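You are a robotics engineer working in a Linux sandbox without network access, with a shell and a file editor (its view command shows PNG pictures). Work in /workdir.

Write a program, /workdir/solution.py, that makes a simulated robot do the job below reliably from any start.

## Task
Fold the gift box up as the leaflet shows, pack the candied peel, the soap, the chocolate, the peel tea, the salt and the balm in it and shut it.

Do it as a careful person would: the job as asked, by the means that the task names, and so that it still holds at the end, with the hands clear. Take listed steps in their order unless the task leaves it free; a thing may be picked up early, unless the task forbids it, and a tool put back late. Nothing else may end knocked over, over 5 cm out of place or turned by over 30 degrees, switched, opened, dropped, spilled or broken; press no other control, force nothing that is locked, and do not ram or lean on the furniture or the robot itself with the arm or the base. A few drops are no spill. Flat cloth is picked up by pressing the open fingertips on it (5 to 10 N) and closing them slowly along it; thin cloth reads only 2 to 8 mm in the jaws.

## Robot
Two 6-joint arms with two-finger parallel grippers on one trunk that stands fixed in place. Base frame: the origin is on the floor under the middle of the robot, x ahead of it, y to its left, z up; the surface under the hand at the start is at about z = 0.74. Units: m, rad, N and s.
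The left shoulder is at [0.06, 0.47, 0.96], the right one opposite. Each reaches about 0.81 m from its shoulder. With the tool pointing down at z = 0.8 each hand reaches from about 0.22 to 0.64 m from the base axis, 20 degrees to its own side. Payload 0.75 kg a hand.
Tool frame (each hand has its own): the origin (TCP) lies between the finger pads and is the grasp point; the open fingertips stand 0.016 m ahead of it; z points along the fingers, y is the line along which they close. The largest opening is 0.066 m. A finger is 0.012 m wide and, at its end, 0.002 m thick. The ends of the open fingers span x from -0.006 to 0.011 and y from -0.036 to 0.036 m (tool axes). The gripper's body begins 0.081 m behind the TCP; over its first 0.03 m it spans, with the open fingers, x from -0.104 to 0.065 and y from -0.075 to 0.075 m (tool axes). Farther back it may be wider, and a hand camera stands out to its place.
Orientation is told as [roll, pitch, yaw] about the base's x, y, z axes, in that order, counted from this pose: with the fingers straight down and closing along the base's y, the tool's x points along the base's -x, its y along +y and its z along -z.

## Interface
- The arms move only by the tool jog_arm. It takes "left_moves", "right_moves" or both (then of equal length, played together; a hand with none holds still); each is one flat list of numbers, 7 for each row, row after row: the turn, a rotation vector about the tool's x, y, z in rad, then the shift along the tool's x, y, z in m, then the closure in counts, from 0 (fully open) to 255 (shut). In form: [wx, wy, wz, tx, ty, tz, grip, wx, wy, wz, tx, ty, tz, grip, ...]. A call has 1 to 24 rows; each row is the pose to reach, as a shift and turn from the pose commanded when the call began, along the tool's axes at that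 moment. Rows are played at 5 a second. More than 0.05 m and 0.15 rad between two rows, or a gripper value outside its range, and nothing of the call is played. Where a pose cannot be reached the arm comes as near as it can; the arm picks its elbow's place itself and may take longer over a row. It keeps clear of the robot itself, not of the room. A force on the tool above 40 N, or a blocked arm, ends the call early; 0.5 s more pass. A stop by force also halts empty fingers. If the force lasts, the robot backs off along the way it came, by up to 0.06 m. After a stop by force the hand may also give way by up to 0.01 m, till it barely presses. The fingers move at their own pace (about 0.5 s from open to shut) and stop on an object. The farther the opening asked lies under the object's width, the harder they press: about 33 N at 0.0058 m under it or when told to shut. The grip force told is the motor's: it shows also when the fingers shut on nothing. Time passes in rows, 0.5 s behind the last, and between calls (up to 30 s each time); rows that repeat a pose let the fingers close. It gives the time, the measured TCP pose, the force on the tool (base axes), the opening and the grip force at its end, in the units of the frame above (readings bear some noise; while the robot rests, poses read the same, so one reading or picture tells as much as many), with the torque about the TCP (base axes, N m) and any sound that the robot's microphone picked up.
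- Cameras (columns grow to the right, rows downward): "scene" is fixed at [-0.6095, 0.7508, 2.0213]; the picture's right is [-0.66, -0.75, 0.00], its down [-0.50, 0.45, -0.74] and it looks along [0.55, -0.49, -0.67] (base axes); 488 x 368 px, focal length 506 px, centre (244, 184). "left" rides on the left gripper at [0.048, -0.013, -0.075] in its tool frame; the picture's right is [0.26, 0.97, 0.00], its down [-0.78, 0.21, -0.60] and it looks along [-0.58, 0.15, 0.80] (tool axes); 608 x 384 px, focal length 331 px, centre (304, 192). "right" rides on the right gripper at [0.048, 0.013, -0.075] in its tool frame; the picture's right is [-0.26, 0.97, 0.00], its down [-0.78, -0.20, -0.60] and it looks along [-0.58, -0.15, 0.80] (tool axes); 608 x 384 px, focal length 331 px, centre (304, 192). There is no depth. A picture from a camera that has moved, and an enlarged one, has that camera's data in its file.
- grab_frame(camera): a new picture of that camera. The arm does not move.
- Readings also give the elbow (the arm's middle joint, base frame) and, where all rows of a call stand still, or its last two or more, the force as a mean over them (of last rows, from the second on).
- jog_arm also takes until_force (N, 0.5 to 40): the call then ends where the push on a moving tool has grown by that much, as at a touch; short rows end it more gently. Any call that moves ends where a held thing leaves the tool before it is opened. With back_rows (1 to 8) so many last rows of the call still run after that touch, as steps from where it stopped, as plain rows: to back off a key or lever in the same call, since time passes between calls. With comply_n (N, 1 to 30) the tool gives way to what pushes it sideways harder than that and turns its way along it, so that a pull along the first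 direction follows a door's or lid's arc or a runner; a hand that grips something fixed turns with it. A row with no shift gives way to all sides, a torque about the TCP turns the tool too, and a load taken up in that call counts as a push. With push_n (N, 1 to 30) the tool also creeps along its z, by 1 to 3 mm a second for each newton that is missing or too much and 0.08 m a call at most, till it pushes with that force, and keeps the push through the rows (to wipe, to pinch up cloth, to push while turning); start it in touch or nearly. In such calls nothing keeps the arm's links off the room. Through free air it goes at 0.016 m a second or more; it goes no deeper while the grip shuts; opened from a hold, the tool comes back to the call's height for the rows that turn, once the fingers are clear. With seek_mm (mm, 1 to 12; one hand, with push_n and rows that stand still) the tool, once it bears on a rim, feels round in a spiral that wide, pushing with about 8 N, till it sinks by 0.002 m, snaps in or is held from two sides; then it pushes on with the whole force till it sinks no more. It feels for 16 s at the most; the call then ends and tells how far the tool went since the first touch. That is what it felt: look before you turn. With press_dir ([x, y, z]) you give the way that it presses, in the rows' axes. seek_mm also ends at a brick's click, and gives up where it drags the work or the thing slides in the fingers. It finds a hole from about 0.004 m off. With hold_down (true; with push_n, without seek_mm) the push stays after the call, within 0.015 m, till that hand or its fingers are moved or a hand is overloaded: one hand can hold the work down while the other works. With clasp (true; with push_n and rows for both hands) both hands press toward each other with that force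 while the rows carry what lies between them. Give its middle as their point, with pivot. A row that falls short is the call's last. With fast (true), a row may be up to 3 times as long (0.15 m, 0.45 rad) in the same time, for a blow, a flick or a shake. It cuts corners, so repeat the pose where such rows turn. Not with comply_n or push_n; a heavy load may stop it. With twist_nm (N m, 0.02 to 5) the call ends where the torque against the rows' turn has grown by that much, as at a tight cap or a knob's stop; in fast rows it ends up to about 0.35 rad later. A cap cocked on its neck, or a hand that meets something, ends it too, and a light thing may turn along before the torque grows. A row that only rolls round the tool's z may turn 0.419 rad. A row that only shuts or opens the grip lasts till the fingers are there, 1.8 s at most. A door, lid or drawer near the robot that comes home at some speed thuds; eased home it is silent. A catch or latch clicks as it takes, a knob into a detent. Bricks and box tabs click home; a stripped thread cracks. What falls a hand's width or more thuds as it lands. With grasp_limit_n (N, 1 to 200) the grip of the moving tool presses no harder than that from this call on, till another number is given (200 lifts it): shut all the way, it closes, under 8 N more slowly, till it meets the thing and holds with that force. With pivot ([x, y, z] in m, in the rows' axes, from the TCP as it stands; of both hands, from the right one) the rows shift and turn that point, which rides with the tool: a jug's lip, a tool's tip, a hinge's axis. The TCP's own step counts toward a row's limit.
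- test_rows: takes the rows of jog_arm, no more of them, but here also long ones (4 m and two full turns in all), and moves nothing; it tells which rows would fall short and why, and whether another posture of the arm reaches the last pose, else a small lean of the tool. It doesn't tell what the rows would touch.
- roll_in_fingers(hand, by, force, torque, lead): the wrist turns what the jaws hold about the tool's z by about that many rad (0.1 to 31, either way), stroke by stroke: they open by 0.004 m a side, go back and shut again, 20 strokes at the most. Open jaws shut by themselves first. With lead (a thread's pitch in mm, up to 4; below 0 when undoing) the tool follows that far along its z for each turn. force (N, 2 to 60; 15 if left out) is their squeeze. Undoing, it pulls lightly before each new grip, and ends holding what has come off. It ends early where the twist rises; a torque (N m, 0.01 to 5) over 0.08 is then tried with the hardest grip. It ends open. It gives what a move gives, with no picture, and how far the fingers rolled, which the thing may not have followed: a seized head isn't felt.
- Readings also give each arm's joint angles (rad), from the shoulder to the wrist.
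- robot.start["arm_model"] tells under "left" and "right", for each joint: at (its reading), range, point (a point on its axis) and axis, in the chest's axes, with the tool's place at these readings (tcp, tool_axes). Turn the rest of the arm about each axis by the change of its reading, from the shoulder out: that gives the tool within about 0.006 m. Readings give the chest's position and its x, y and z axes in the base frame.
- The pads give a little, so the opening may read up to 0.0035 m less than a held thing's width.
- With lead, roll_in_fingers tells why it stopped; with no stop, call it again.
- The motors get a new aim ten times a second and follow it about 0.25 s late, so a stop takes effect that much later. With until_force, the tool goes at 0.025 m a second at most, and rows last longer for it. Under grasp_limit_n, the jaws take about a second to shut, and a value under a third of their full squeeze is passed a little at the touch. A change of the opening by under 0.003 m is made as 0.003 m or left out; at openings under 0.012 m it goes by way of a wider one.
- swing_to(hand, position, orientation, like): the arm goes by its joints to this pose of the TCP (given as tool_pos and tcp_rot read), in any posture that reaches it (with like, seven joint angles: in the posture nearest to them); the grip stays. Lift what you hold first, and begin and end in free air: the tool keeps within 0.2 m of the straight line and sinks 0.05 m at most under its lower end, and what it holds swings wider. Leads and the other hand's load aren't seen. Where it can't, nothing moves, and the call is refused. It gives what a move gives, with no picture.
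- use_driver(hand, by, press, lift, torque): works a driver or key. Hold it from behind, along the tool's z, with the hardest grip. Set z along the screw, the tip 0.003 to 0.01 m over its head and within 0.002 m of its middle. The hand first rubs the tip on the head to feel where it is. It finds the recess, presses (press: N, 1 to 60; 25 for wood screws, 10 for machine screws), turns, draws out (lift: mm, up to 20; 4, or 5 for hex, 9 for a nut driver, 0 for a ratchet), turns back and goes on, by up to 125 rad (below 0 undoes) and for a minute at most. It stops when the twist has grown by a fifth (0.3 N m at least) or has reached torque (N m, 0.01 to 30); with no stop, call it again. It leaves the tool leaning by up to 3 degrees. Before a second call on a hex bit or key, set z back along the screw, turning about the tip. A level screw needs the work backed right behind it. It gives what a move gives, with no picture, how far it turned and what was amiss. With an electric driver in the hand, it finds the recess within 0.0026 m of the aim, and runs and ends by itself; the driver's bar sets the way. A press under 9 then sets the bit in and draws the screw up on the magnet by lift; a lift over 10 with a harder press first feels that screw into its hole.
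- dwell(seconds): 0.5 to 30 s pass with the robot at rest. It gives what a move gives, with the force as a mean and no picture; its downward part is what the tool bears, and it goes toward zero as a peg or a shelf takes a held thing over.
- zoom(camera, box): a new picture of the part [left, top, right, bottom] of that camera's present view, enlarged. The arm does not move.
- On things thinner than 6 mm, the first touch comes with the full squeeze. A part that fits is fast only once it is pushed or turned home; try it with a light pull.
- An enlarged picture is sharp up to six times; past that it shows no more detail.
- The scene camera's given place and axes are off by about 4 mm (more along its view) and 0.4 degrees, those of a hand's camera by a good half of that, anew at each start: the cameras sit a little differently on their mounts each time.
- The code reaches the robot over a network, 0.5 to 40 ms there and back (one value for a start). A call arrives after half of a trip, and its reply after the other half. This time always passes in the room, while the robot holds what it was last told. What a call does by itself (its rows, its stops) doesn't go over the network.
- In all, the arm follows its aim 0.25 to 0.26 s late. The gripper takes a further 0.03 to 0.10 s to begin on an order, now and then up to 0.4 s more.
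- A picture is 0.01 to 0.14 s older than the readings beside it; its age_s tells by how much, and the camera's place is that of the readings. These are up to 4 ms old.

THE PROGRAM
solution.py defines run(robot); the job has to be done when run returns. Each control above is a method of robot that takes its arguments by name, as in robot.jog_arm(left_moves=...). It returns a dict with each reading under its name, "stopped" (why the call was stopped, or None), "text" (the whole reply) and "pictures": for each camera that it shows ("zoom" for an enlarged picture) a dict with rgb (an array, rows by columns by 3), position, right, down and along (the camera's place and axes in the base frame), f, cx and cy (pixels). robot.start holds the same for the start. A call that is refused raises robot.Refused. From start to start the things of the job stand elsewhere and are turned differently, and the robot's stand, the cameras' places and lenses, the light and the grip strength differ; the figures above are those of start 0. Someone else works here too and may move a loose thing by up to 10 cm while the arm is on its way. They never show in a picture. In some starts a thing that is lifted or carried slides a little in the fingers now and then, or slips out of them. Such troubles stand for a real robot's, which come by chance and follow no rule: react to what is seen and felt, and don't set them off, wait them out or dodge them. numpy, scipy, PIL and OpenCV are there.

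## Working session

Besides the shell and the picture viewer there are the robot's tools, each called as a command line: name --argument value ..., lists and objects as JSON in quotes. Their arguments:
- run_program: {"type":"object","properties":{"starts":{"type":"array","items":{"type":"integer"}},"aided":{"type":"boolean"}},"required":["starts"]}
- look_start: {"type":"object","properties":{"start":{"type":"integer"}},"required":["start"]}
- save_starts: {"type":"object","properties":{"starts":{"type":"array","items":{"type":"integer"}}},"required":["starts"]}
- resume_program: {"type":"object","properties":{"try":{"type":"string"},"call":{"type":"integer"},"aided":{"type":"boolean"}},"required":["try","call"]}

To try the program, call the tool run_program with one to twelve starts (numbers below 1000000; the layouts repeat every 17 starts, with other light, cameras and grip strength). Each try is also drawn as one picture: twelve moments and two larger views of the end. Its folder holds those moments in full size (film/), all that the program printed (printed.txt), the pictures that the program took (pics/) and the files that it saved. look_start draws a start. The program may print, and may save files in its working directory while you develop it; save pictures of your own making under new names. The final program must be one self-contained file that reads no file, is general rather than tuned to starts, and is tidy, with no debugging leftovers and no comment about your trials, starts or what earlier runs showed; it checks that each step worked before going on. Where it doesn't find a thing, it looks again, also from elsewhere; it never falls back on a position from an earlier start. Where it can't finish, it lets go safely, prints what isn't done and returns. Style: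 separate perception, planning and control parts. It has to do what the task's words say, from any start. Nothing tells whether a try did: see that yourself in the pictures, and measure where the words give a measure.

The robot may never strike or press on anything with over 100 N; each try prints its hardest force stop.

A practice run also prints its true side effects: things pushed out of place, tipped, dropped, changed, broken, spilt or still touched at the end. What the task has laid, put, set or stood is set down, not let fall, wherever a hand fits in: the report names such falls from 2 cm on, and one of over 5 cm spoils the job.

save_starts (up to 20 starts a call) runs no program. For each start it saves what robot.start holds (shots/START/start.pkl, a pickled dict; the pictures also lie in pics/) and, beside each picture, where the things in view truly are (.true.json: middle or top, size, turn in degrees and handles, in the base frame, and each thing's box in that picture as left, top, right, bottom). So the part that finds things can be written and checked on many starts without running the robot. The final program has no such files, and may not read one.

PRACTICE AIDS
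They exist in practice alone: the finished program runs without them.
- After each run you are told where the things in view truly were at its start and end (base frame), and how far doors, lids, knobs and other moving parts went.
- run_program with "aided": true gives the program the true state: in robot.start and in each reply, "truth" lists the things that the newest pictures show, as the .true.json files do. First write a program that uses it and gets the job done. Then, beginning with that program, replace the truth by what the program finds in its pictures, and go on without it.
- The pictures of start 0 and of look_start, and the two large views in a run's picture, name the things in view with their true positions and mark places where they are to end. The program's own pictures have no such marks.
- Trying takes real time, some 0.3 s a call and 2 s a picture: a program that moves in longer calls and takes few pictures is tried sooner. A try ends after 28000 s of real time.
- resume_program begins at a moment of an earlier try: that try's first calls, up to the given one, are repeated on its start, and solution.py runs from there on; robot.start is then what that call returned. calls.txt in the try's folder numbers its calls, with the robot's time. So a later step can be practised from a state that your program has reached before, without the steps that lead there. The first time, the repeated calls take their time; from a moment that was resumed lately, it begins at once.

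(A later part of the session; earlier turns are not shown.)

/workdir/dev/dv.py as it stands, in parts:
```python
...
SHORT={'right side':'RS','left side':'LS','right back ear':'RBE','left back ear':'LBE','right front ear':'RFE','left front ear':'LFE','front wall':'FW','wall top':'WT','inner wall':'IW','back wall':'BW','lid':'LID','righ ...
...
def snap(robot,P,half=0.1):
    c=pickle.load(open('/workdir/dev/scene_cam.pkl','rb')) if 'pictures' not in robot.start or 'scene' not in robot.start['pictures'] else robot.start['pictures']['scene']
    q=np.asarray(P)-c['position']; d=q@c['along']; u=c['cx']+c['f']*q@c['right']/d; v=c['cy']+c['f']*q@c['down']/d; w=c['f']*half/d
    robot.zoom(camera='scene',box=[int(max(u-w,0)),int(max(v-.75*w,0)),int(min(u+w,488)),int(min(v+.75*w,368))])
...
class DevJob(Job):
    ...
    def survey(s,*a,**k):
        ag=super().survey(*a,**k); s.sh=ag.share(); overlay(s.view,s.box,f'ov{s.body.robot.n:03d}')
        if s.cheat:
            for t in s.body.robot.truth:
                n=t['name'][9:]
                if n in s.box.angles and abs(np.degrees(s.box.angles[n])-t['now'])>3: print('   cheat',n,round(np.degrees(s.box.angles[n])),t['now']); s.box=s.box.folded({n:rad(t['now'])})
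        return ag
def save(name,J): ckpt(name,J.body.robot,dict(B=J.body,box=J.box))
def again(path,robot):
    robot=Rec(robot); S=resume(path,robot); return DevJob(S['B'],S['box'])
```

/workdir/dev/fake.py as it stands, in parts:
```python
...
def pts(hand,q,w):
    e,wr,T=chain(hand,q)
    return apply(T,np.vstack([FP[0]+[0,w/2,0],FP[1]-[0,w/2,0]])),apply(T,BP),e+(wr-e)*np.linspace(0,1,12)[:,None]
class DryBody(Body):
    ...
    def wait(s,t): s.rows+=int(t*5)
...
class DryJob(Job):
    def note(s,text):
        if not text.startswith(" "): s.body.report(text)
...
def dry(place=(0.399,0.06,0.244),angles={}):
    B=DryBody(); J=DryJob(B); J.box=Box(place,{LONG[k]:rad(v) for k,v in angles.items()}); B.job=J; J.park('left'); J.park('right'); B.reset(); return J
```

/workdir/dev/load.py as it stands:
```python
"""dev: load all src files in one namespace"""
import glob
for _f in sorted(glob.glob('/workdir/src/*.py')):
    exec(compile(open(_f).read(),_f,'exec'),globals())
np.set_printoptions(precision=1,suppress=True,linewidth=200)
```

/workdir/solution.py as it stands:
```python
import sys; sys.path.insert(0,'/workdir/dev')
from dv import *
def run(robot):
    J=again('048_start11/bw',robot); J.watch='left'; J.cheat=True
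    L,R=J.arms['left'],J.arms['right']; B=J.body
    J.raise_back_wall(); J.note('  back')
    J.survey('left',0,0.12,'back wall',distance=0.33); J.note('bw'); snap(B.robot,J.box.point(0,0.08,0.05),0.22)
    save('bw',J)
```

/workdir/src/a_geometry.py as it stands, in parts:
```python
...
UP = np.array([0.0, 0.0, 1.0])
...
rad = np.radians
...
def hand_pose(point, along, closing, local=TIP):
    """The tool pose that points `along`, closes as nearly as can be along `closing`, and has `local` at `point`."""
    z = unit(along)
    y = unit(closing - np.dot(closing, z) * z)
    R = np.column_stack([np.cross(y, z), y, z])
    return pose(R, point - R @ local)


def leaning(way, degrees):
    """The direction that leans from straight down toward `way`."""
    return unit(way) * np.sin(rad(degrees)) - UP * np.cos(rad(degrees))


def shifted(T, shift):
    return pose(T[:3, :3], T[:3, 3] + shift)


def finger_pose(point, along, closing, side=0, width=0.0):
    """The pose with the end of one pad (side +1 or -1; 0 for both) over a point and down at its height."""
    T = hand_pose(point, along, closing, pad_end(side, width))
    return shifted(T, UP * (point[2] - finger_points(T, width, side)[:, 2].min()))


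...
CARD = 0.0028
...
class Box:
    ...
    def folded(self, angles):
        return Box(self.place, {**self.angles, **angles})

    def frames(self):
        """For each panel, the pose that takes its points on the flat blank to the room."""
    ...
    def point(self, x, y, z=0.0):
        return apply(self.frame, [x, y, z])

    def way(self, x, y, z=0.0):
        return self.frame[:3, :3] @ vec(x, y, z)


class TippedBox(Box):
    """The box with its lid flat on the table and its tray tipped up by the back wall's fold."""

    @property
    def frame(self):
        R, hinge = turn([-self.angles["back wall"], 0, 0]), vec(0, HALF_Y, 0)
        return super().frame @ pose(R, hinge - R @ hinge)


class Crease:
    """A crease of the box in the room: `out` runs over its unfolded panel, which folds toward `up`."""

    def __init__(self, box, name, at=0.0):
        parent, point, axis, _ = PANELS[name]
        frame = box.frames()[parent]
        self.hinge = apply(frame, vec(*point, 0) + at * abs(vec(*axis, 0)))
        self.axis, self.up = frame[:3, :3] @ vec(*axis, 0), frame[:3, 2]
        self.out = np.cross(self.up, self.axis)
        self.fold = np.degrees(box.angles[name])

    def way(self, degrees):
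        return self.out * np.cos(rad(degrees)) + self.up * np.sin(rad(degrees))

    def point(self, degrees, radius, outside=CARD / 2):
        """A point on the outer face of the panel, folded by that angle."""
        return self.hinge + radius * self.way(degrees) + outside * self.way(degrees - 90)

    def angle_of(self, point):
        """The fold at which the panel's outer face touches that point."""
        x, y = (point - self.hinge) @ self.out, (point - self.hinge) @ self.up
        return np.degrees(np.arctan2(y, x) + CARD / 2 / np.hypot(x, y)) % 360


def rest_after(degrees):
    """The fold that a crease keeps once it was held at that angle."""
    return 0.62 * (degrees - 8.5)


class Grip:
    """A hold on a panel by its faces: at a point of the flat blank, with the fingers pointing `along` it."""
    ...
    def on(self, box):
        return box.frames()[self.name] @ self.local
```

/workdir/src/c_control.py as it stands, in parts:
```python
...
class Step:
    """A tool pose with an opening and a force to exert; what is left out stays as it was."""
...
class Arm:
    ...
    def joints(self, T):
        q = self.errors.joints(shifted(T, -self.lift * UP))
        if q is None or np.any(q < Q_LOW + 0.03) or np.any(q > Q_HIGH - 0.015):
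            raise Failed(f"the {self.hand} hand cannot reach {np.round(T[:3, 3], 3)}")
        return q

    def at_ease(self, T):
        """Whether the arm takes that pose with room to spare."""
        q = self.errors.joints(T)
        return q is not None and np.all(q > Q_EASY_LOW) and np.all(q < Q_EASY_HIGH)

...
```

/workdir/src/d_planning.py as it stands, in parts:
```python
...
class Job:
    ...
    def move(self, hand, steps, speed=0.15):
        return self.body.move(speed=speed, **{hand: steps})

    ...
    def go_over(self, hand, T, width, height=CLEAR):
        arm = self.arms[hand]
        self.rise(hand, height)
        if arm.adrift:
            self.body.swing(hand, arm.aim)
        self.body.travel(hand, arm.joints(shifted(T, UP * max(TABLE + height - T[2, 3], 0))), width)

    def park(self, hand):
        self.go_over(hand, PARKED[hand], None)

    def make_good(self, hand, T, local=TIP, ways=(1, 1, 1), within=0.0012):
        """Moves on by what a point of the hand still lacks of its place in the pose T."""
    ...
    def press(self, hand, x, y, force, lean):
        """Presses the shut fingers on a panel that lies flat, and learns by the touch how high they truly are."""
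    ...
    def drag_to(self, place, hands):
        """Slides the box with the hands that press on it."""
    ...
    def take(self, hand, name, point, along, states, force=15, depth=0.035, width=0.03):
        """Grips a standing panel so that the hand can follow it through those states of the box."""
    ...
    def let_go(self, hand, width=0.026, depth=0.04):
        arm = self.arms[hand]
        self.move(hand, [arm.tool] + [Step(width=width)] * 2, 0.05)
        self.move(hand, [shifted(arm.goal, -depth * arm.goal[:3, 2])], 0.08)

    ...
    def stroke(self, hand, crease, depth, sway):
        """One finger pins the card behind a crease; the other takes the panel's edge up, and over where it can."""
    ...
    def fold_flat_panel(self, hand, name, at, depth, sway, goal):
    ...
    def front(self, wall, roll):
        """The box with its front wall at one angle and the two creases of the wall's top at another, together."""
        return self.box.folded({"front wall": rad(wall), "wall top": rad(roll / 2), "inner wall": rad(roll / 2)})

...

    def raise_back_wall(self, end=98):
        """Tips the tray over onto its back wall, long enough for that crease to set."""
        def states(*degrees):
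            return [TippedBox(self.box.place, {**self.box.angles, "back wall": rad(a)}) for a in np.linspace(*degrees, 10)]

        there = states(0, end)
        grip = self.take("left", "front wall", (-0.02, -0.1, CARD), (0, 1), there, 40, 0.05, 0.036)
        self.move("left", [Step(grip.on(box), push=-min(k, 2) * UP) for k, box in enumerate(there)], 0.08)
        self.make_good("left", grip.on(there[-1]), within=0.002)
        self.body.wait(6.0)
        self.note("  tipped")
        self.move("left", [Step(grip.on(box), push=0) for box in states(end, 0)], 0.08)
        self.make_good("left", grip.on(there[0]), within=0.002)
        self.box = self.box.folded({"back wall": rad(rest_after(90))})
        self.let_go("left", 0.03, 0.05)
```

resume_program --try "048_start11" --call 746 --aided true

```text
start 11: the program ran to its end; ended at 1144 s after 22 calls; force stops 0; side effects: none; picture: runs/049_start11/film.png
truly, at the start (base frame, m): gift box middle [0.399, 0.06, 0.741], turned 14.0 degrees; candied peel middle [0.353, -0.23, 0.749], turned -71.0 degrees; gift box inside top [0.398, 0.061, 0.743], turned 14.0 degrees; soap middle [0.479, -0.242, 0.749], turned -123.0 degrees; chocolate middle [0.572, -0.156, 0.748], turned -77.0 degrees; peel tea middle [0.299, -0.372, 0.749], turned -97.0 degrees; salt middle [0.419, -0.365, 0.749], turned -114.0 degrees; balm middle [0.607, -0.331, 0.748], turned -76.0 degrees; gift box left side middle [0.278, 0.029, 0.741], turned to 0.0 degrees (shut 90.0, open 0.0); gift box left front ear middle [0.305, -0.075, 0.741], turned to -0.0 degrees (shut 90.0, open 0.0); gift box left back ear middle [0.252, 0.133, 0.741], turned to 0.0 degrees (shut 90.0, open 0.0); gift box front wall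 middle [0.426, -0.046, 0.741], turned to -0.0 degrees (shut 90.0, open 0.0); gift box wall top middle [0.433, -0.076, 0.741], turned to -0.0 degrees (shut 90.0, open 0.0); gift box back wall middle [0.372, 0.166, 0.741], turned to -0.0 degrees (shut 90.0, open 0.0); gift box inner wall middle [0.441, -0.106, 0.741], turned to -0.0 degrees (shut 90.0, open 0.0); gift box left lid wing middle [0.236, 0.242, 0.741], turned to 0.0 degrees (shut 90.0, open 0.0)
truly, at the end (base frame, m): gift box middle [0.381, 0.088, 0.741], turned 13.0 degrees; candied peel middle [0.353, -0.23, 0.749], turned -71.0 degrees; gift box inside top [0.381, 0.089, 0.743], turned 13.0 degrees; soap middle [0.479, -0.242, 0.749], turned -123.0 degrees; chocolate middle [0.572, -0.156, 0.748], turned -77.0 degrees; peel tea middle [0.299, -0.372, 0.749], turned -97.0 degrees; salt middle [0.419, -0.365, 0.749], turned -114.0 degrees; balm middle [0.607, -0.331, 0.748], turned -76.0 degrees; gift box lid flap middle [0.314, 0.384, 0.801], turned to 1.2 degrees (shut 90.0, open 0.0); gift box lid middle [0.335, 0.292, 0.771], turned to 10.5 degrees (shut 90.0, open 0.0); gift box left lid wing middle [0.224, 0.27, 0.772], turned to 0.1 degrees (shut 90.0, open 0.0); gift box left back ear middle [0.293, 0.154, 0.772], turned to 79.3 degrees (shut 90.0, open 0.0); gift box back wall middle [0.357, 0.194, 0.745], turned to 6.8 degrees (shut 90.0, open 0.0); gift box right lid wing middle [0.445, 0.32, 0.772], turned to 1.2 degrees (shut 90.0, open 0.0); gift box right back ear middle [0.432, 0.185, 0.772], turned to 79.3 degrees (shut 90.0, open 0.0); gift box left side middle [0.284, 0.066, 0.769], turned to 83.1 degrees (shut 90.0, open 0.0)
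truly, parts that move: gift box left side turns from 90 (shut) to 0 (open) degrees: 0 at the start, 0 to 88.8 on the way, 83.1 at the end; gift box left front ear turns from 90 (shut) to 0 (open) degrees: -0 at the start, -0 to 90 on the way, 89.4 at the end; gift box left back ear turns from 90 (shut) to 0 (open) degrees: 0 at the start, 0 to 79.7 on the way, 79.3 at the end; gift box front wall turns from 90 (shut) to 0 (open) degrees: -0 at the start, -0 to 90.5 on the way, 87.4 at the end; gift box wall top turns from 90 (shut) to 0 (open) degrees: -0 at the start, -0 to 78.2 on the way, 53.8 at the end; gift box back wall turns from 90 (shut) to 0 (open) degrees: -0 at the start, -2.3 to 14.9 on the way, 6.8 at the end; gift box inner wall turns from 90 (shut) to 0 (open) degrees: -0 at the start, -0 to 119.9 on the way, 91.6 at the end; gift box left lid wing turns from 90 (shut) to 0 (open) degrees: 0 at the start, 0 to 0.1 on the way, 0.1 at the end
[752]   gripped: w=8.4 sq=24 F=6 e=[-1.   0.4 -0.6] | box [0.376, 0.119, 0.742] y12 t0 RS=88.6 LS=88.6 RBE=75.5 LBE=75.8 LFE=89.6 FW=89.7 WT=78.2 IW=102.2
[759]   tipped: w=42.2 sq=24 F=7 e=[ 0.1  0.4 -0.2] | box [0.345, 0.289, 0.817] y8 t44 RS=87.9 LS=87.9 RBE=79.6 LBE=79.6 LFE=90 FW=90.5 WT=59.6 IW=119.9
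[763]   back: w=29.0 sq=2 F=4 e=[ 0.2 -0.3  1.8] | box [0.378, 0.102, 0.769] y13 t15 RS=87.7 LS=87.7 RBE=79.4 LBE=79.4 LFE=89.4 FW=87.6 WT=54.3 IW=93
   cheat lid 1 10.5
   cheat left back ear 74 79.3
   cheat back wall 13 6.8
   cheat left side 89 83.1
[767] bw: (377.3,86.4,11.6) RS=81 LS=83 RBE=77 LBE=79 RFE=90 LFE=90 FW=90 WT=75 IW=98 BW=7 LID=10 sh=0.51 | box [0.381, 0.088, 0.741] y13 t0 LS=83.1 RBE=79.3 LBE=79.3 BW=6.8 LID=10.5 RW=1.2 FLAP=1.2
CKPT bw 768
```

```bash
cd /workdir; grep -n "fold_flat_panel" runs/0*/solution.py | tail -8; cat > dev/t1.py <<'EOF'
import sys; sys.path.insert(0,'/workdir/dev')
from fake import *
A=dict(RS=89,LS=89,RBE=75,LBE=75,RFE=90,LFE=90,FW=90,WT=78,IW=101)
for pl in ((0.41,0.04,0.0),(0.41,0.1,0)):
  for name,at,depth,sways in (('lid flap',0,0.0462,[vec(0,0,0),vec(0.2,0,0)]),('left lid wing',0.016,0.047,[vec(0,0,0),vec(0,-0.3,0)]),('right lid wing',0.016,0.047,[vec(0,0,0),vec(0,-0.3,0),vec(0,0.3,0),vec(0,-0.5,0)])):
    for sway in sways:
      J=dry(pl,A); J.box.angles
      try:
        for a in (0,20,50):
            J.box=J.box.folded({name:rad(a)}); J.stroke('left',Crease(J.box,name,at),depth,sway)
        J.note(f'{pl[1]} {SHORT[name]} {sway[:2]}')
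      except Failed as e: print(pl,name,e)
EOF
python3 dev/t1.py
```

```text
runs/025_start11/solution.py:9:    J.fold_flat_panel('left','left side',0.04,0.0547,Z,75)
runs/025_start11/solution.py:10:    J.fold_flat_panel('left','right side',0.06,0.0547,J.box.way(0,-0.15),75)
runs/025_start3/solution.py:9:    J.fold_flat_panel('left','left side',0.04,0.0547,Z,75)
runs/025_start3/solution.py:10:    J.fold_flat_panel('left','right side',0.06,0.0547,J.box.way(0,-0.15),75)
runs/027_start11/solution.py:6:    J.fold_flat_panel('left','wall top',0.0,0.058,Z,28); save('iw',J)
runs/029_start11/solution.py:6:    J.fold_flat_panel('left','wall top',0.0,0.058,Z,28); save('iw',J)
runs/034_start11/solution.py:6:    J.fold_flat_panel('left','wall top',0.0,0.058,Z,28)
runs/037_start11/solution.py:5:    J.fold_flat_panel('left','wall top',0.0,0.058,Z,26)
0.04 FLAP [0. 0.]      hands=426 table=30 stand=145 leaf=114 box=25 bend=1.34 q1=0.82 q5=1.00 q4=0.61 q3=0.58 rows 304
0.04 FLAP [0.2 0. ]    hands=426 table=25 stand=131 leaf=141 box=25 bend=1.50 q1=0.75 q5=1.14 q4=0.32 q3=0.75 rows 304
0.04 LW [0. 0.]        hands=506 table=30 stand=25 leaf=123 box=40 bend=1.32 q1=0.83 q5=1.26 q4=0.42 q3=0.32 rows 313
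0.04 LW [ 0.  -0.3]    hands=546 table=22 stand=25 leaf=123 box=21 bend=1.46 q1=0.78 q5=1.91 q4=0.23 q3=0.95 rows 314
0.04 RW [0. 0.]        hands=518 table=30 stand=94 leaf=33 box=40 bend=0.96 q1=0.87 q5=1.19 q4=0.32 q3=1.96 rows 313
(0.41, 0.04, 0.0) right lid wing the left hand cannot reach [0.5 0.3 0.8]
0.04 RW [0.  0.3]      hands=458 table=24 stand=95 leaf=30 box=9 bend=0.77 q1=0.98 q5=1.06 q4=0.70 q3=1.36 rows 313
(0.41, 0.04, 0.0) right lid wing the left hand cannot reach [0.5 0.3 0.8]
0.1 FLAP [0. 0.]       hands=483 table=30 stand=144 leaf=114 box=25 bend=1.53 q1=0.74 q5=1.00 q4=0.60 q3=0.66 rows 304
0.1 FLAP [0.2 0. ]     hands=484 table=25 stand=132 leaf=141 box=25 bend=1.69 q1=0.68 q5=1.17 q4=0.31 q3=0.85 rows 304
0.1 LW [0. 0.]         hands=562 table=30 stand=25 leaf=123 box=40 bend=1.44 q1=0.78 q5=1.35 q4=0.33 q3=0.24 rows 313
0.1 LW [ 0.  -0.3]     hands=591 table=22 stand=25 leaf=133 box=21 bend=1.54 q1=0.75 q5=2.27 q4=0.26 q3=1.10 rows 314
0.1 RW [0. 0.]         hands=577 table=30 stand=94 leaf=85 box=40 bend=1.09 q1=0.81 q5=1.30 q4=0.22 q3=2.32 rows 313
(0.41, 0.1, 0) right lid wing the left hand cannot reach [0.5 0.3 0.8]
0.1 RW [0.  0.3]       hands=517 table=24 stand=95 leaf=49 box=9 bend=0.97 q1=0.89 q5=1.13 q4=0.60 q3=1.58 rows 313
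(0.41, 0.1, 0) right lid wing the left hand cannot reach [0.5 0.3 0.8]
```

```bash
cd /workdir && cat > solution.py <<'EOF'
import sys; sys.path.insert(0,'/workdir/dev')
from dv import *
def run(robot):
    J=again('046_start11/latched',robot); J.watch='left'; J.cheat=True; J.verbose=False
    L,R=J.arms['left'],J.arms['right']; B=J.body; Z=vec(0,0,0)
    J.press('left',0,0.02,14,35); J.drag_to(vec(0.41,0.06,J.box.place[2]),['left']); J.survey('left',0,0.15)
    J.fold_flat_panel('left','left lid wing',0.016,0.047,Z,80); save('lw',J)
    J.fold_flat_panel('left','right lid wing',0.016,0.047,vec(0,0.2,0),80); save('rw',J)
    J.fold_flat_panel('left','lid flap',0.0,0.0462,Z,80); save('flap',J)
    snap(B.robot,J.box.point(0,0.12,0.03),0.22)
EOF
```

```text
(no output)
```

resume_program --try "046_start11" --call 707 --aided true

```text
start 11: the program ran to its end; ended at 1463 s after 265 calls; force stops 2, the hardest at 40 N; side effects: none; picture: runs/050_start11/film.png
truly, at the start (base frame, m): gift box middle [0.399, 0.06, 0.741], turned 14.0 degrees; candied peel middle [0.353, -0.23, 0.749], turned -71.0 degrees; gift box inside top [0.398, 0.061, 0.743], turned 14.0 degrees; soap middle [0.479, -0.242, 0.749], turned -123.0 degrees; chocolate middle [0.572, -0.156, 0.748], turned -77.0 degrees; peel tea middle [0.299, -0.372, 0.749], turned -97.0 degrees; salt middle [0.419, -0.365, 0.749], turned -114.0 degrees; balm middle [0.607, -0.331, 0.748], turned -76.0 degrees; gift box left side middle [0.278, 0.029, 0.741], turned to 0.0 degrees (shut 90.0, open 0.0); gift box left front ear middle [0.305, -0.075, 0.741], turned to -0.0 degrees (shut 90.0, open 0.0); gift box left back ear middle [0.252, 0.133, 0.741], turned to 0.0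 degrees (shut 90.0, open 0.0); gift box front wall middle [0.426, -0.046, 0.741], turned to -0.0 degrees (shut 90.0, open 0.0); gift box wall top middle [0.433, -0.076, 0.741], turned to -0.0 degrees (shut 90.0, open 0.0); gift box back wall middle [0.372, 0.166, 0.741], turned to -0.0 degrees (shut 90.0, open 0.0); gift box inner wall middle [0.441, -0.106, 0.741], turned to -0.0 degrees (shut 90.0, open 0.0); gift box left lid wing middle [0.236, 0.242, 0.741], turned to 0.0 degrees (shut 90.0, open 0.0)
truly, at the end (base frame, m): gift box middle [0.415, 0.061, 0.742], turned 8.0 degrees; candied peel middle [0.353, -0.23, 0.749], turned -71.0 degrees; gift box inside top [0.415, 0.062, 0.743], turned 8.0 degrees; soap middle [0.479, -0.242, 0.749], turned -123.0 degrees; chocolate middle [0.572, -0.156, 0.748], turned -77.0 degrees; peel tea middle [0.299, -0.372, 0.749], turned -97.0 degrees; salt middle [0.419, -0.365, 0.749], turned -114.0 degrees; balm middle [0.607, -0.331, 0.748], turned -76.0 degrees; gift box lid flap middle [0.376, 0.346, 0.765], turned to 93.7 degrees (shut 90.0, open 0.0); gift box left lid wing middle [0.294, 0.263, 0.763], turned to 89.8 degrees (shut 90.0, open 0.0); gift box lid middle [0.386, 0.272, 0.741], turned to 0.0 degrees (shut 90.0, open 0.0); gift box right lid wing middle [0.477, 0.288, 0.763], turned to 90.3 degrees (shut 90.0, open 0.0); gift box left back ear middle [0.335, 0.136, 0.77], turned to 75.6 degrees (shut 90.0, open 0.0); gift box back wall middle [0.4, 0.169, 0.742], turned to -0.1 degrees (shut 90.0, open 0.0); gift box right back ear middle [0.471, 0.155, 0.77], turned to 75.1 degrees (shut 90.0, open 0.0); gift box left side middle [0.319, 0.048, 0.769], turned to 88.7 degrees (shut 90.0, open 0.0)
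truly, parts that move: gift box left side turns from 90 (shut) to 0 (open) degrees: 0 at the start, 0 to 88.8 on the way, 88.7 at the end; gift box left front ear turns from 90 (shut) to 0 (open) degrees: -0 at the start, -0 to -0 on the way, -0 at the end; gift box left back ear turns from 90 (shut) to 0 (open) degrees: 0 at the start, 0 to 75.6 on the way, 75.6 at the end; gift box front wall turns from 90 (shut) to 0 (open) degrees: -0 at the start, -0 to 89.6 on the way, 89.6 at the end; gift box wall top turns from 90 (shut) to 0 (open) degrees: -0 at the start, -0 to 78.2 on the way, 78.2 at the end; gift box back wall turns from 90 (shut) to 0 (open) degrees: -0 at the start, -0.1 to -0 on the way, -0.1 at the end; gift box inner wall turns from 90 (shut) to 0 (open) degrees: -0 at the start, -0 to 100.9 on the way, 100.9 at the end; gift box left lid wing turns from 90 (shut) to 0 (open) degrees: 0 at the start, 0 to 152.8 on the way, 89.8 at the end
s now the measured one
   cheat left lid wing -3 0.2
[753] left lid wing 27: (414.8,67.9,4.6) RS=90 LS=89 RBE=77 LBE=75 RFE=90 LFE=90 FW=91 WT=75 IW=98 sh=0.99 | box [0.417, 0.07, 0.742] y5 t0 LS=88.8 RBE=75.1 LBE=75.6
  STOP 766 stopped in row 2 (left hand): the force on the tool passed its limit at 40 N (the readings are from after the stop); the commanded pose is now the measured one
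   cheat left lid wing 4 8.5
[785] left lid wing 27: (415.9,67.6,4.6) RS=90 LS=89 RBE=77 LBE=75 RFE=90 LFE=90 FW=90 WT=68 IW=99 LW=8 sh=0.94 | box [0.417, 0.069, 0.742] y5 t0 LS=88.8 RBE=75.1 LBE=75.6 LW=8.5
[802] left lid wing 34: (415.9,67.2,4.5) RS=89 LS=89 RBE=77 LBE=75 RFE=90 LFE=90 FW=91 WT=63 IW=101 LW=38 sh=0.99 | box [0.417, 0.069, 0.742] y5 t0 LS=88.8 RBE=75.1 LBE=75.6 LW=35.1
   cheat left lid wing 80 90.0
[821] left lid wing 95: (418.8,65.5,4.1) RS=90 LS=89 RBE=77 LBE=75 RFE=90 LFE=90 FW=91 WT=60 IW=102 LW=90 sh=1.00 | box [0.42, 0.067, 0.742] y4 t0 LS=88.8 RBE=75.1 LBE=75.6 LW=90
CKPT lw 821
[843] right lid wing 27: (419.6,64.4,4.6) RS=90 LS=89 RBE=78 LBE=75 RFE=90 LFE=90 FW=91 WT=60 IW=102 RW=2 LW=92 sh=0.96 | box [0.42, 0.067, 0.742] y5 t0 LS=88.8 RBE=75.1 LBE=75.6 RW=3.2 LW=90
[869] right lid wing 27: (414.8,62.0,6.8) RS=90 LS=88 RBE=78 LBE=74 RFE=90 LFE=90 FW=91 WT=60 IW=102 RW=15 LW=92 sh=0.95 | box [0.415, 0.064, 0.742] y7 t0 RS=88.7 RBE=75.1 LBE=75.6 RW=16.8 LW=89.9
   cheat right lid wing 28 38.0
   cheat right back ear 78 75.1
[887] right lid wing 39: (412.9,61.3,7.5) RS=90 LS=88 RBE=75 LBE=74 RFE=90 LFE=90 FW=91 WT=60 IW=102 RW=38 LW=92 sh=0.98 | box [0.413, 0.064, 0.742] y7 t0 LS=88.7 RBE=75.1 LBE=75.6 RW=38 LW=89.8
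[906] right lid wing 94: (411.5,60.5,7.7) RS=90 LS=88 RBE=75 LBE=74 RFE=90 LFE=90 FW=91 WT=59 IW=103 RW=92 LW=92 sh=0.97 | box [0.412, 0.063, 0.742] y8 t0 LS=88.7 RBE=75.1 LBE=75.6 RW=90.3 LW=89.8
CKPT rw 906
[933] lid flap 27: (412.3,59.9,7.5) RS=89 LS=88 RBE=76 LBE=74 RFE=90 LFE=90 FW=92 WT=60 IW=103 RW=91 LW=92 FLAP=25 sh=0.93 | box [0.413, 0.062, 0.742] y8 t0 LS=88.7 RBE=75.1 LBE=75.6 RW=90.3 LW=89.8 FLAP=25.6
[951] lid flap 50: (412.8,60.0,7.5) RS=90 LS=88 RBE=76 LBE=74 RFE=90 LFE=90 FW=92 WT=60 IW=104 RW=91 LW=89 FLAP=58 sh=0.89 | box [0.413, 0.063, 0.742] y8 t0 LS=88.7 RBE=75.1 LBE=75.6 RW=90.3 LW=89.8 FLAP=57.4
[971] lid flap 98: (413.4,58.9,7.5) RS=89 LS=88 RBE=76 LBE=74 RFE=90 LFE=90 FW=92 WT=60 IW=104 RW=91 LW=89 FLAP=94 sh=0.92 | box [0.415, 0.061, 0.742] y8 t0 LS=88.7 RBE=75.1 LBE=75.6 RW=90.3 LW=89.8 FLAP=93.7
CKPT flap 971
```

```bash
cd /workdir
python3 - <<'EOF'
s=open('src/d_planning.py').read()
i=s.index('    def raise_back_wall')
s=s[:i]+'''    def from_behind(self, point, lean):
        """The left hand's pose with its shut fingertips at that point, pointing toward the box's front."""
        return hand_pose(point, leaning(self.box.way(0, -1), lean), self.box.way(-1, 0))

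    def on_lid(self, wall, lid, radius, lean):
        box = self.box.folded({"back wall": rad(wall), "lid": rad(lid)})
        return self.from_behind(Crease(box, "lid").point(lid, radius, CARD / 2 + 0.002), lean)
'''
open('src/d_planning.py','w').write(s)
s=open('src/a_geometry.py').read()
i=s.index('class TippedBox'); j=s.index('class Crease')
open('src/a_geometry.py','w').write(s[:i]+s[j:])
EOF
cat > dev/x_lid.py <<'EOF'
from dv import *
def lift_lid(J):
    J.press('right',-0.04,-0.025,14,12)
    st=lambda *d:[J.box.folded({'back wall':rad(a),'lid':rad(a*0.2)}) for a in np.linspace(*d,8)]
    there=st(0,42)
    g=J.take('left','lid flap',(0.04,0.315,0),(0,-1),there,15)
    J.move('left',[g.on(b) for b in there],0.08); J.make_good('left',g.on(there[-1])); J.body.wait(6); J.note('  lifted')
    back=st(42,18); J.move('left',[g.on(b) for b in back],0.08); J.box=back[-1]
    J.let_go('left'); J.note('  let go'); J.note('lift')
def push_up(J):
    T=J.from_behind(J.box.point(0,0.33,0.035),55)
    J.go_over('left',shifted(T,J.box.way(0,0.03)),0,0.2)
    J.move('left',[shifted(T,J.box.way(0,0.03)),J.from_behind(J.box.point(0,0.275,0.035),55),J.from_behind(J.box.point(0,0.25,0.085),80)],0.08); J.note('  scooped')
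    for y in (0.18,0.12,0.09,0.074):
        T=J.from_behind(J.box.point(0,y,0.085),80); J.move('left',[T],0.06); J.make_good('left',T); J.note(f'  y {y}')
    J.body.wait(6); J.note('  held')
    J.move('left',[J.from_behind(J.box.point(0,0.2,0.085),80)],0.08); J.note('  back'); J.note('push')
def close(J):
    T=J.on_lid(40,5,0.08,80); J.move('left',[T],0.08)
    for w,l,lean in ((65,8,80),(90,15,75),(90,35,65),(90,50,55),(90,65,48),(90,72,45),(90,78,42),(90,84,40),(90,90,38)):
        T=J.on_lid(w,l,0.08,lean); J.move('left',[T],0.05); J.make_good('left',T); J.note(f'  close {w} {l}')
    J.move('left',[Step(push=-10*UP)]*5); J.note('  pressed'); J.note('close')
EOF
cat > dev/t1.py <<'EOF'
import sys; sys.path.insert(0,'/workdir/dev')
from fake import *
from x_lid import *
A=dict(RS=89,LS=89,RBE=75,LBE=75,RFE=90,LFE=90,FW=90,WT=78,IW=101,RW=90,LW=90,FLAP=94)
J=dry((0.413,0.059,0.13),A)
lift_lid(J); push_up(J); J.park('right'); close(J)
print(J.from_behind(J.box.point(0,0.1,0.085),80)[:3,0])
EOF
python3 dev/t1.py
```

```text
lift                   hands=29 table=75 stand=130 leaf=129 box=17 bend=0.75 q1=0.98 q5=0.92 q4=0.77 q3=0.60 rows 110
push                   hands=54 table=-3 stand=91 leaf=148 box=0 bend=1.31 q1=0.73 q5=0.82 q4=0.99 q3=2.01 rows 205
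close                  hands=259 table=-1 stand=111 leaf=158 box=1 bend=0.75 q1=0.98 q5=1.55 q4=0.52 q3=1.93 rows 254
[ 0.  -0.2  1. ]
```

```bash
cd /workdir && sed -i 's/leaning(self.box.way(0, -1), lean), self.box.way(-1, 0))/leaning(self.box.way(0, -1), lean), self.box.way(1, 0))/' src/d_planning.py && python3 dev/t1.py && cat > solution.py <<'EOF'
import sys; sys.path.insert(0,'/workdir/dev')
from x_lid import *
def run(robot):
    J=again('050_start11/flap',robot); J.watch='left'; J.cheat=True
    L,R=J.arms['left'],J.arms['right']; B=J.body
    J.park('left')
    lift_lid(J); push_up(J); snap(B.robot,J.box.point(0,0.08,0.05),0.22); save('bw',J)
EOF
```

```text
lift                   hands=29 table=75 stand=130 leaf=129 box=17 bend=0.75 q1=0.98 q5=0.92 q4=0.77 q3=0.60 rows 110
push                   hands=54 table=30 stand=91 leaf=148 box=1 bend=1.31 q1=0.70 q5=2.92 q4=0.99 q3=2.00 rows 209
close                  hands=259 table=40 stand=111 leaf=158 box=1 bend=0.75 q1=0.98 q5=2.90 q4=0.52 q3=1.93 rows 260
[-0.   0.2 -1. ]
```

resume_program --try "050_start11" --call 971 --aided true

```text
start 11: the program ran to its end; ended at 1537 s after 55 calls; force stops 2, the hardest at 40 N; side effects: gift box is still touched; picture: runs/051_start11/film.png
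truly, at the start (base frame, m): gift box middle [0.399, 0.06, 0.741], turned 14.0 degrees; candied peel middle [0.353, -0.23, 0.749], turned -71.0 degrees; gift box inside top [0.398, 0.061, 0.743], turned 14.0 degrees; soap middle [0.479, -0.242, 0.749], turned -123.0 degrees; chocolate middle [0.572, -0.156, 0.748], turned -77.0 degrees; peel tea middle [0.299, -0.372, 0.749], turned -97.0 degrees; salt middle [0.419, -0.365, 0.749], turned -114.0 degrees; balm middle [0.607, -0.331, 0.748], turned -76.0 degrees; gift box left side middle [0.278, 0.029, 0.741], turned to 0.0 degrees (shut 90.0, open 0.0); gift box left front ear middle [0.305, -0.075, 0.741], turned to -0.0 degrees (shut 90.0, open 0.0); gift box left back ear middle [0.252, 0.133, 0.741], turned to 0.0 degrees (shut 90.0, open 0.0); gift box front wall middle [0.426, -0.046, 0.741], turned to -0.0 degrees (shut 90.0, open 0.0); gift box wall top middle [0.433, -0.076, 0.741], turned to -0.0 degrees (shut 90.0, open 0.0); gift box back wall middle [0.372, 0.166, 0.741], turned to -0.0 degrees (shut 90.0, open 0.0); gift box inner wall middle [0.441, -0.106, 0.741], turned to -0.0 degrees (shut 90.0, open 0.0); gift box left lid wing middle [0.236, 0.242, 0.741], turned to 0.0 degrees (shut 90.0, open 0.0)
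truly, at the end (base frame, m): gift box middle [0.423, 0.051, 0.741], turned 2.0 degrees; candied peel middle [0.353, -0.23, 0.749], turned -71.0 degrees; soap middle [0.479, -0.242, 0.749], turned -123.0 degrees; chocolate middle [0.572, -0.156, 0.748], turned -77.0 degrees; peel tea middle [0.299, -0.372, 0.749], turned -97.0 degrees; salt middle [0.419, -0.365, 0.749], turned -114.0 degrees; balm middle [0.607, -0.331, 0.748], turned -76.0 degrees; gift box left front ear middle [0.358, -0.029, 0.77], turned to 89.9 degrees (shut 90.0, open 0.0); gift box inner wall middle [0.426, -0.023, 0.771], turned to 101.0 degrees (shut 90.0, open 0.0); gift box left side middle [0.326, 0.048, 0.769], turned to 88.5 degrees (shut 90.0, open 0.0); gift box front wall middle [0.426, -0.03, 0.769], turned to 89.6 degrees (shut 90.0, open 0.0); gift box lid middle [0.418, 0.214, 0.826], turned to 55.4 degrees (shut 90.0, open 0.0); gift box wall top middle [0.426, -0.027, 0.797], turned to 78.0 degrees (shut 90.0, open 0.0); gift box lid flap middle [0.417, 0.223, 0.91], turned to 76.3 degrees (shut 90.0, open 0.0); gift box left lid wing middle [0.326, 0.192, 0.837], turned to 90.0 degrees (shut 90.0, open 0.0); gift box left back ear middle [0.353, 0.126, 0.77], turned to 91.1 degrees (shut 90.0, open 0.0)
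truly, parts that move: gift box left side turns from 90 (shut) to 0 (open) degrees: 0 at the start, 0 to 88.8 on the way, 88.5 at the end; gift box left front ear turns from 90 (shut) to 0 (open) degrees: -0 at the start, -0 to 89.9 on the way, 89.9 at the end; gift box left back ear turns from 90 (shut) to 0 (open) degrees: 0 at the start, 0 to 153.1 on the way, 91.1 at the end; gift box front wall turns from 90 (shut) to 0 (open) degrees: -0 at the start, -0 to 89.6 on the way, 89.6 at the end; gift box wall top turns from 90 (shut) to 0 (open) degrees: -0 at the start, -0 to 78.2 on the way, 78 at the end; gift box back wall turns from 90 (shut) to 0 (open) degrees: -0 at the start, -0.1 to 35.2 on the way, 33.6 at the end; gift box inner wall turns from 90 (shut) to 0 (open) degrees: -0 at the start, -0 to 101 on the way, 101 at the end; gift box left lid wing turns from 90 (shut) to 0 (open) degrees: 0 at the start, 0 to 152.8 on the way, 90 at the end
[986]   gripped: w=2.1 sq=16 F=2 e=[-1.2  0.7 -1.9] | box [0.415, 0.061, 0.741] y8 t0 RS=88.7 LS=88.7 LBE=75.6 FW=89.6 WT=78.1 RW=90.3 FLAP=93.1
[993]   lifted: w=2.9 sq=16 F=12 e=[-5.  -7.1 -8.2] | box [0.415, 0.063, 0.743] y8 t1 RS=88.3 LS=88.3 LBE=79 FW=89.6 WT=78.1 LID=33.7 RW=90.3 FLAP=82.2
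[997]   let go: w=26.2 sq=0 F=5 e=[ 1.3 -0.6  1.4] | box [0.415, 0.063, 0.741] y8 t0 RS=88.5 LS=88.5 LBE=79.2 FW=89.6 WT=78.1 LID=15.4 RW=90.3 FLAP=89.6
[997] lift: (413.4,58.9,7.5) RS=89 LS=88 RBE=76 LBE=74 RFE=90 LFE=90 FW=92 WT=60 IW=104 BW=18 LID=4 RW=91 LW=89 FLAP=94 sh=0.00 | box [0.415, 0.063, 0.741] y8 t0 RS=88.5 LS=88.5 LBE=79.2 FW=89.6 WT=78.1 LID=15.4 RW=90.3 FLAP=89.6
[1001]   scooped: w=0.0 sq=19 F=8 e=[-0.9 -0.1 -1.5] | box [0.415, 0.063, 0.741] y8 t0 LS=88.5 LBE=79.2 FW=89.6 WT=78.1 LID=23.2 RW=90.3 LW=89.8 FLAP=89.6
[1004]   y 0.18: w=0.0 sq=18 F=8 e=[-0.2  2.3 -1.1] | box [0.415, 0.063, 0.741] y8 t0 LS=88.5 LBE=79.2 FW=89.6 WT=78.1 LID=37.5 RW=90.3 LW=89.8 FLAP=89.6
[1009]   y 0.12: w=0.0 sq=19 F=9 e=[5.4 5.  0.5] | box [0.415, 0.063, 0.741] y8 t0 LS=88.5 FW=89.6 WT=78.1 BW=20.4 LID=83.3 RW=90.3 LW=89.8 FLAP=89.6
[1015]   y 0.09: w=0.0 sq=19 F=24 e=[35.9 30.2 12. ] | box [0.423, 0.053, 0.741] y3 t0 LS=88.5 LBE=112.1 FW=89.6 WT=78.1 BW=27.7 LID=83.4 LW=90.1 FLAP=89.6
[1021]   y 0.074: w=0.0 sq=19 F=10 e=[12.4  8.4  5.9] | box [0.423, 0.051, 0.741] y2 t0 LS=88.5 LBE=152.7 FW=89.6 WT=78.1 BW=33.7 LID=99.6 LW=108.5 FLAP=70.6
[1023]   held: w=0.0 sq=20 F=8 e=[12.4  8.3  5.7] | box [0.423, 0.051, 0.741] y2 t0 LS=88.5 LBE=153.1 FW=89.6 WT=78.1 BW=33.6 LID=100 LW=108.5 FLAP=69.7
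[1025]   back: w=0.0 sq=19 F=9 e=[-0.5 -0.5  1. ] | box [0.423, 0.051, 0.741] y2 t0 RS=88.5 LS=88.5 LBE=91.1 FW=89.6 WT=78 LID=55.4 LW=90 FLAP=76.3
[1025] push: (413.4,58.9,7.5) RS=89 LS=88 RBE=76 LBE=74 RFE=90 LFE=90 FW=92 WT=60 IW=104 BW=18 LID=4 RW=91 LW=89 FLAP=94 sh=0.00 | box [0.423, 0.051, 0.741] y2 t0 RS=88.5 LS=88.5 LBE=91.1 FW=89.6 WT=78 LID=55.4 LW=90 FLAP=76.3
CKPT bw 1026
```

```bash
cd /workdir
cat > dev/x_lid.py <<'EOF'
from dv import *
def lift_lid(J,end=62):
    J.press('right',0.0,-0.01,17,20)
    st=lambda *d:[J.box.folded({'back wall':rad(a),'lid':0.0}) for a in np.linspace(*d,8)]
    there=st(0,end)
    g=J.take('left','left lid wing',(-0.113,0.18,0),(1,-0.55),there,20)
    J.watch='right'
    pull=lambda b: 2*Crease(b,'back wall').way(np.degrees(b.angles['back wall'])+50)
    for k,b in enumerate(there):
        J.move('left',[Step(g.on(b),push=pull(b))],0.06)
        if k%2: J.make_good('left',g.on(b)); J.note(f'  lifting {np.degrees(b.angles["back wall"]):.0f}')
    J.body.wait(6); J.note('  lifted')
    back=st(end,rest_after(end)-4); J.move('left',[Step(g.on(b),push=0) for b in back],0.08); J.box=back[-1]
    J.let_go('left'); J.note('  let go'); J.note('lift')
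def push_up(J):
    T=J.from_behind(J.box.point(0,0.33,0.085),80)
    J.go_over('left',shifted(T,J.box.way(0,0.03)),0,0.24)
    J.move('left',[shifted(T,J.box.way(0,0.03))],0.15); J.note('  behind')
    for y in (0.2,0.15,0.12,0.09,0.078):
        T=J.from_behind(J.box.point(0,y,0.085 if y>0.13 else 0.07),80); J.move('left',[T],0.06); J.make_good('left',T); J.note(f'  y {y}')
    J.body.wait(6); J.note('  held')
    J.move('left',[J.from_behind(J.box.point(0,0.2,0.085),80)],0.08); J.note('  back'); J.note('push')
def close(J):
    T=J.on_lid(40,5,0.08,80); J.move('left',[T],0.08)
    for w,l,lean in ((65,8,80),(90,15,75),(90,35,65),(90,50,55),(90,65,48),(90,72,45),(90,78,42),(90,84,40),(90,90,38)):
        T=J.on_lid(w,l,0.08,lean); J.move('left',[T],0.05); J.make_good('left',T); J.note(f'  close {w} {l}')
    J.move('left',[Step(push=-10*UP)]*5); J.note('  pressed'); J.note('close')
EOF
sed -i 's/leaning(self.box.way(0, -1), lean), self.box.way(1, 0))/leaning(self.box.way(0, -1), lean), self.box.way(0, 1, -1))/' src/d_planning.py; python3 dev/t1.py
```

```text
lift                   hands=3 table=63 stand=29 leaf=118 box=13 bend=0.61 q1=1.07 q5=2.18 q4=0.36 q3=1.39 rows 122
push                   hands=64 table=14 stand=75 leaf=135 box=1 bend=1.58 q1=0.77 q5=1.35 q4=0.95 q3=2.00 rows 215
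close                  hands=267 table=32 stand=125 leaf=118 box=1 bend=0.61 q1=1.07 q5=1.33 q4=0.53 q3=1.92 rows 266
[-1.  -0.1  0. ]
```

```bash
cd /workdir && cat > dev/t3.py <<'EOF'
import sys; sys.path.insert(0,'/workdir/dev')
from fake import *
A=dict(RS=89,LS=89,RBE=75,LBE=75,RFE=90,LFE=90,FW=90,WT=78,IW=101,RW=90,LW=90,FLAP=94)
J=dry((0.40,0.05,0.05),A); L,R=J.arms['left'],J.arms['right']; box=J.box
def rim(b):
    fr=b.frames(); return np.einsum('nij,nj->ni',np.array([fr[n] for n in NAMES])[RIM_PANEL][:,:3],np.c_[RIM_POINT,np.ones(len(RIM_POINT))])
states=[box.folded({'back wall':rad(a)}) for a in (0,30,60)]
walls=cKDTree(np.vstack([rim(b)[rim(b)[:,2]>TABLE+0.02] for b in states]))
for along in (-0.55,-0.85):
  for side in (1,-1):
    g=Grip('left lid wing',(-0.113,0.18,0),(1,along),side)
    if not all(L.at_ease(g.on(b)) for b in states): print(along,side,'no'); continue
    PL=[pts('left',L.joints(g.on(b)),0.003) for b in states]
    print(along,side,'own',[round(cKDTree(rim(b)).query(P[1])[0].min()*1000) for b,P in zip(states,PL)],[np.round(L.joints(g.on(b)),1) for b in states])
    tl=cKDTree(np.vstack([np.vstack(P[:2]) for P in PL])); fa=cKDTree(np.vstack([P[2] for P in PL]))
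    out=[]
    for X in (0,0.04,0.07):
     for Y in (-0.02,0.01):
      for az in (45,90,135):
       for lean in (15,25,35):
        for roll in range(0,360,45):
          T=finger_pose(box.point(X,Y,CARD/2),leaning(box.way(np.cos(rad(az)),np.sin(rad(az))),lean),box.way(np.cos(rad(roll)),np.sin(rad(roll))))
          if not R.at_ease(T): continue
          P=pts('right',R.joints(T),0); S=np.vstack(P[:2])
          c=min(tl.query(S)[0].min(),tl.query(P[2])[0].min()-0.04,fa.query(S)[0].min()-0.04); w=walls.query(S)[0].min()
          out.append((round(min(c,3*w)*1000),round(c*1000),round(w*1000),X,Y,az,lean,roll))
    for o in sorted(out,reverse=True)[:4]: print('  ',o)
EOF
python3 dev/t3.py
```

```text
-0.55 1 own [19, 19, 19] [array([ 0.6,  0.3,  2.4,  1.3,  0.4, -2.2]), array([ 0.9,  0.3,  2. , -0. ,  0.8, -0.7]), array([ 1. ,  0.7,  1.4, -0.2,  1.6, -0.4])]
   (16, 20, 5, 0.04, -0.02, 45, 15, 45)
   (15, 22, 5, 0.07, -0.02, 45, 25, 0)
   (13, 13, 7, 0.07, 0.01, 45, 25, 0)
   (9, 12, 3, 0.07, 0.01, 45, 35, 45)
-0.55 -1 own [24, 24, 24] [array([0.5, 0.3, 2.4, 1.3, 0.4, 0.9]), array([ 0.8,  0.3,  2. , -0. ,  0.8,  2.5]), array([ 1. ,  0.6,  1.4, -0.2,  1.6,  2.7])]
   (25, 25, 11, 0, -0.02, 90, 15, 0)
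   (22, 22, 11, 0, 0.01, 90, 25, 0)
   (19, 19, 7, 0.07, 0.01, 45, 25, 0)
   (18, 18, 14, 0.04, -0.02, 45, 15, 0)
-0.85 1 own [0, 0, 0] [array([ 0.4,  0.4,  2.5,  1.7,  0.6, -2.7]), array([ 0.8,  0.2,  2.1,  0.2,  0.6, -0.9]), array([ 1. ,  0.5,  1.6, -0.2,  1.3, -0.5])]
   (26, 27, 9, 0.04, -0.02, 45, 15, 90)
   (24, 24, 11, 0, 0.01, 90, 25, 45)
   (22, 22, 10, 0, 0.01, 90, 25, 90)
   (20, 23, 7, 0.07, 0.01, 45, 25, 0)
-0.85 -1 own [10, 10, 10] [array([0.4, 0.4, 2.5, 1.7, 0.6, 0.4]), array([0.8, 0.2, 2.2, 0.2, 0.6, 2.2]), array([ 1. ,  0.5,  1.6, -0.2,  1.3,  2.7])]
   (41, 41, 14, 0.04, -0.02, 45, 15, 0)
   (32, 34, 11, 0, 0.01, 90, 25, 45)
   (32, 32, 11, 0, -0.02, 90, 15, 0)
   (29, 29, 14, 0.04, -0.02, 45, 15, 270)
```

```bash
cd /workdir && python3 - <<'EOF'
s=open('dev/x_lid.py').read()
s=s.replace("    J.press('right',0.0,-0.01,17,20)\n","    J.take('right','right side',(0.13,0.0,0),(-1,1),[J.box],30); J.move('right',[Step(J.arms['right'].tool,push=-12*UP)]*3)\n")
s=s.replace("J.watch='right'\n","J.watch='left'\n")
open('dev/x_lid.py','w').write(s)
EOF
sed -i "s/^J=dry.*/J=dry((0.413,0.059,0.13),A)/" dev/t1.py; python3 dev/t1.py;  sed -i "s/^J=dry.*/J=dry((0.39,0.05,0.0),A)/" dev/t1.py; python3 dev/t1.py
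```

```text
lift                   hands=79 table=46 stand=40 leaf=75 box=8 bend=0.71 q1=1.08 q5=2.18 q4=0.43 q3=1.24 rows 132
push                   hands=219 table=14 stand=75 leaf=134 box=1 bend=1.61 q1=0.79 q5=1.25 q4=0.94 q3=1.86 rows 225
close                  hands=336 table=32 stand=135 leaf=75 box=1 bend=0.70 q1=1.08 q5=1.36 q4=0.59 q3=1.79 rows 278
[-1.  0. -0.]Traceback (most recent call last):
  File "/workdir/dev/t1.py", line 6, in <module>
    lift_lid(J); push_up(J); J.park('right'); close(J)
    ~~~~~~~~^^^
  File "/workdir/dev/x_lid.py", line 3, in lift_lid
    J.take('right','right side',(0.13,0.0,0),(-1,1),[J.box],30); J.move('right',[Step(J.arms['right'].tool,push=-12*UP)]*3)
    ~~~~~~^^^^^^^^^^^^^^^^^^^^^^^^^^^^^^^^^^^^^^^^^^^^^^^^^^^^^
  File "/workdir/src/d_planning.py", line 135, in take
    raise Failed(f"the {hand} hand cannot reach the {name}")
load.Failed: the right hand cannot reach the right side
```

resume_program --try "050_start11" --call 971 --aided true

```text
start 11: the program crashed; ended at 1465 s after 1 calls; force stops 0; side effects: none; picture: runs/052_start11/film.png
truly, at the start (base frame, m): gift box middle [0.399, 0.06, 0.741], turned 14.0 degrees; candied peel middle [0.353, -0.23, 0.749], turned -71.0 degrees; gift box inside top [0.398, 0.061, 0.743], turned 14.0 degrees; soap middle [0.479, -0.242, 0.749], turned -123.0 degrees; chocolate middle [0.572, -0.156, 0.748], turned -77.0 degrees; peel tea middle [0.299, -0.372, 0.749], turned -97.0 degrees; salt middle [0.419, -0.365, 0.749], turned -114.0 degrees; balm middle [0.607, -0.331, 0.748], turned -76.0 degrees; gift box left side middle [0.278, 0.029, 0.741], turned to 0.0 degrees (shut 90.0, open 0.0); gift box left front ear middle [0.305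, -0.075, 0.741], turned to -0.0 degrees (shut 90.0, open 0.0); gift box left back ear middle [0.252, 0.133, 0.741], turned to 0.0 degrees (shut 90.0, open 0.0); gift box front wall middle [0.426, -0.046, 0.741], turned to -0.0 degrees (shut 90.0, open 0.0); gift box wall top middle [0.433, -0.076, 0.741], turned to -0.0 degrees (shut 90.0, open 0.0); gift box back wall middle [0.372, 0.166, 0.741], turned to -0.0 degrees (shut 90.0, open 0.0); gift box inner wall middle [0.441, -0.106, 0.741], turned to -0.0 degrees (shut 90.0, open 0.0); gift box left lid wing middle [0.236, 0.242, 0.741], turned to 0.0 degrees (shut 90.0, open 0.0)
truly, at the end (base frame, m): gift box middle [0.415, 0.061, 0.742], turned 8.0 degrees; candied peel middle [0.353, -0.23, 0.749], turned -71.0 degrees; gift box inside top [0.415, 0.062, 0.743], turned 8.0 degrees; soap middle [0.479, -0.242, 0.749], turned -123.0 degrees; chocolate middle [0.572, -0.156, 0.748], turned -77.0 degrees; peel tea middle [0.299, -0.372, 0.749], turned -97.0 degrees; salt middle [0.419, -0.365, 0.749], turned -114.0 degrees; balm middle [0.607, -0.331, 0.748], turned -76.0 degrees; gift box lid flap middle [0.376, 0.346, 0.765], turned to 93.7 degrees (shut 90.0, open 0.0); gift box left lid wing middle [0.294, 0.263, 0.763], turned to 89.8 degrees (shut 90.0, open 0.0); gift box lid middle [0.386, 0.272, 0.741], turned to 0.0 degrees (shut 90.0, open 0.0); gift box right lid wing middle [0.477, 0.288, 0.763], turned to 90.3 degrees (shut 90.0, open 0.0); gift box left back ear middle [0.335, 0.136, 0.77], turned to 75.6 degrees (shut 90.0, open 0.0); gift box back wall middle [0.4, 0.169, 0.742], turned to -0.1 degrees (shut 90.0, open 0.0); gift box right back ear middle [0.471, 0.155, 0.77], turned to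 75.1 degrees (shut 90.0, open 0.0); gift box left side middle [0.319, 0.048, 0.769], turned to 88.7 degrees (shut 90.0, open 0.0)
truly, parts that move: gift box left side turns from 90 (shut) to 0 (open) degrees: 0 at the start, 0 to 88.7 on the way, 88.7 at the end; gift box left front ear turns from 90 (shut) to 0 (open) degrees: -0 at the start, -0 to -0 on the way, -0 at the end; gift box left back ear turns from 90 (shut) to 0 (open) degrees: 0 at the start, 0 to 75.6 on the way, 75.6 at the end; gift box front wall turns from 90 (shut) to 0 (open) degrees: -0 at the start, -0 to -0 on the way, -0 at the end; gift box wall top turns from 90 (shut) to 0 (open) degrees: -0 at the start, -0 to -0 on the way, -0 at the end; gift box back wall turns from 90 (shut) to 0 (open) degrees: -0 at the start, -0.1 to -0 on the way, -0.1 at the end; gift box inner wall turns from 90 (shut) to 0 (open) degrees: -0 at the start, -0 to -0 on the way, -0 at the end; gift box left lid wing turns from 90 (shut) to 0 (open) degrees: 0 at the start, 0 to 89.8 on the way, 89.8 at the end
Traceback (most recent call last):
  File "solution.py", line 7, in run
    lift_lid(J); push_up(J); snap(B.robot,J.box.point(0,0.08,0.05),0.22); save('bw',J)
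    ~~~~~~~~^^^
  File "/workdir/dev/x_lid.py", line 3, in lift_lid
    J.take('right','right side',(0.13,0.0,0),(-1,1),[J.box],30); J.move('right',[Step(J.arms['right'].tool,push=-12*UP)]*3)
    ~~~~~~^^^^^^^^^^^^^^^^^^^^^^^^^^^^^^^^^^^^^^^^^^^^^^^^^^^^^
  File "/workdir/src/d_planning.py", line 135, in take
    raise Failed(f"the {hand} hand cannot reach the {name}")
load.Failed: the right hand cannot reach the right side
```

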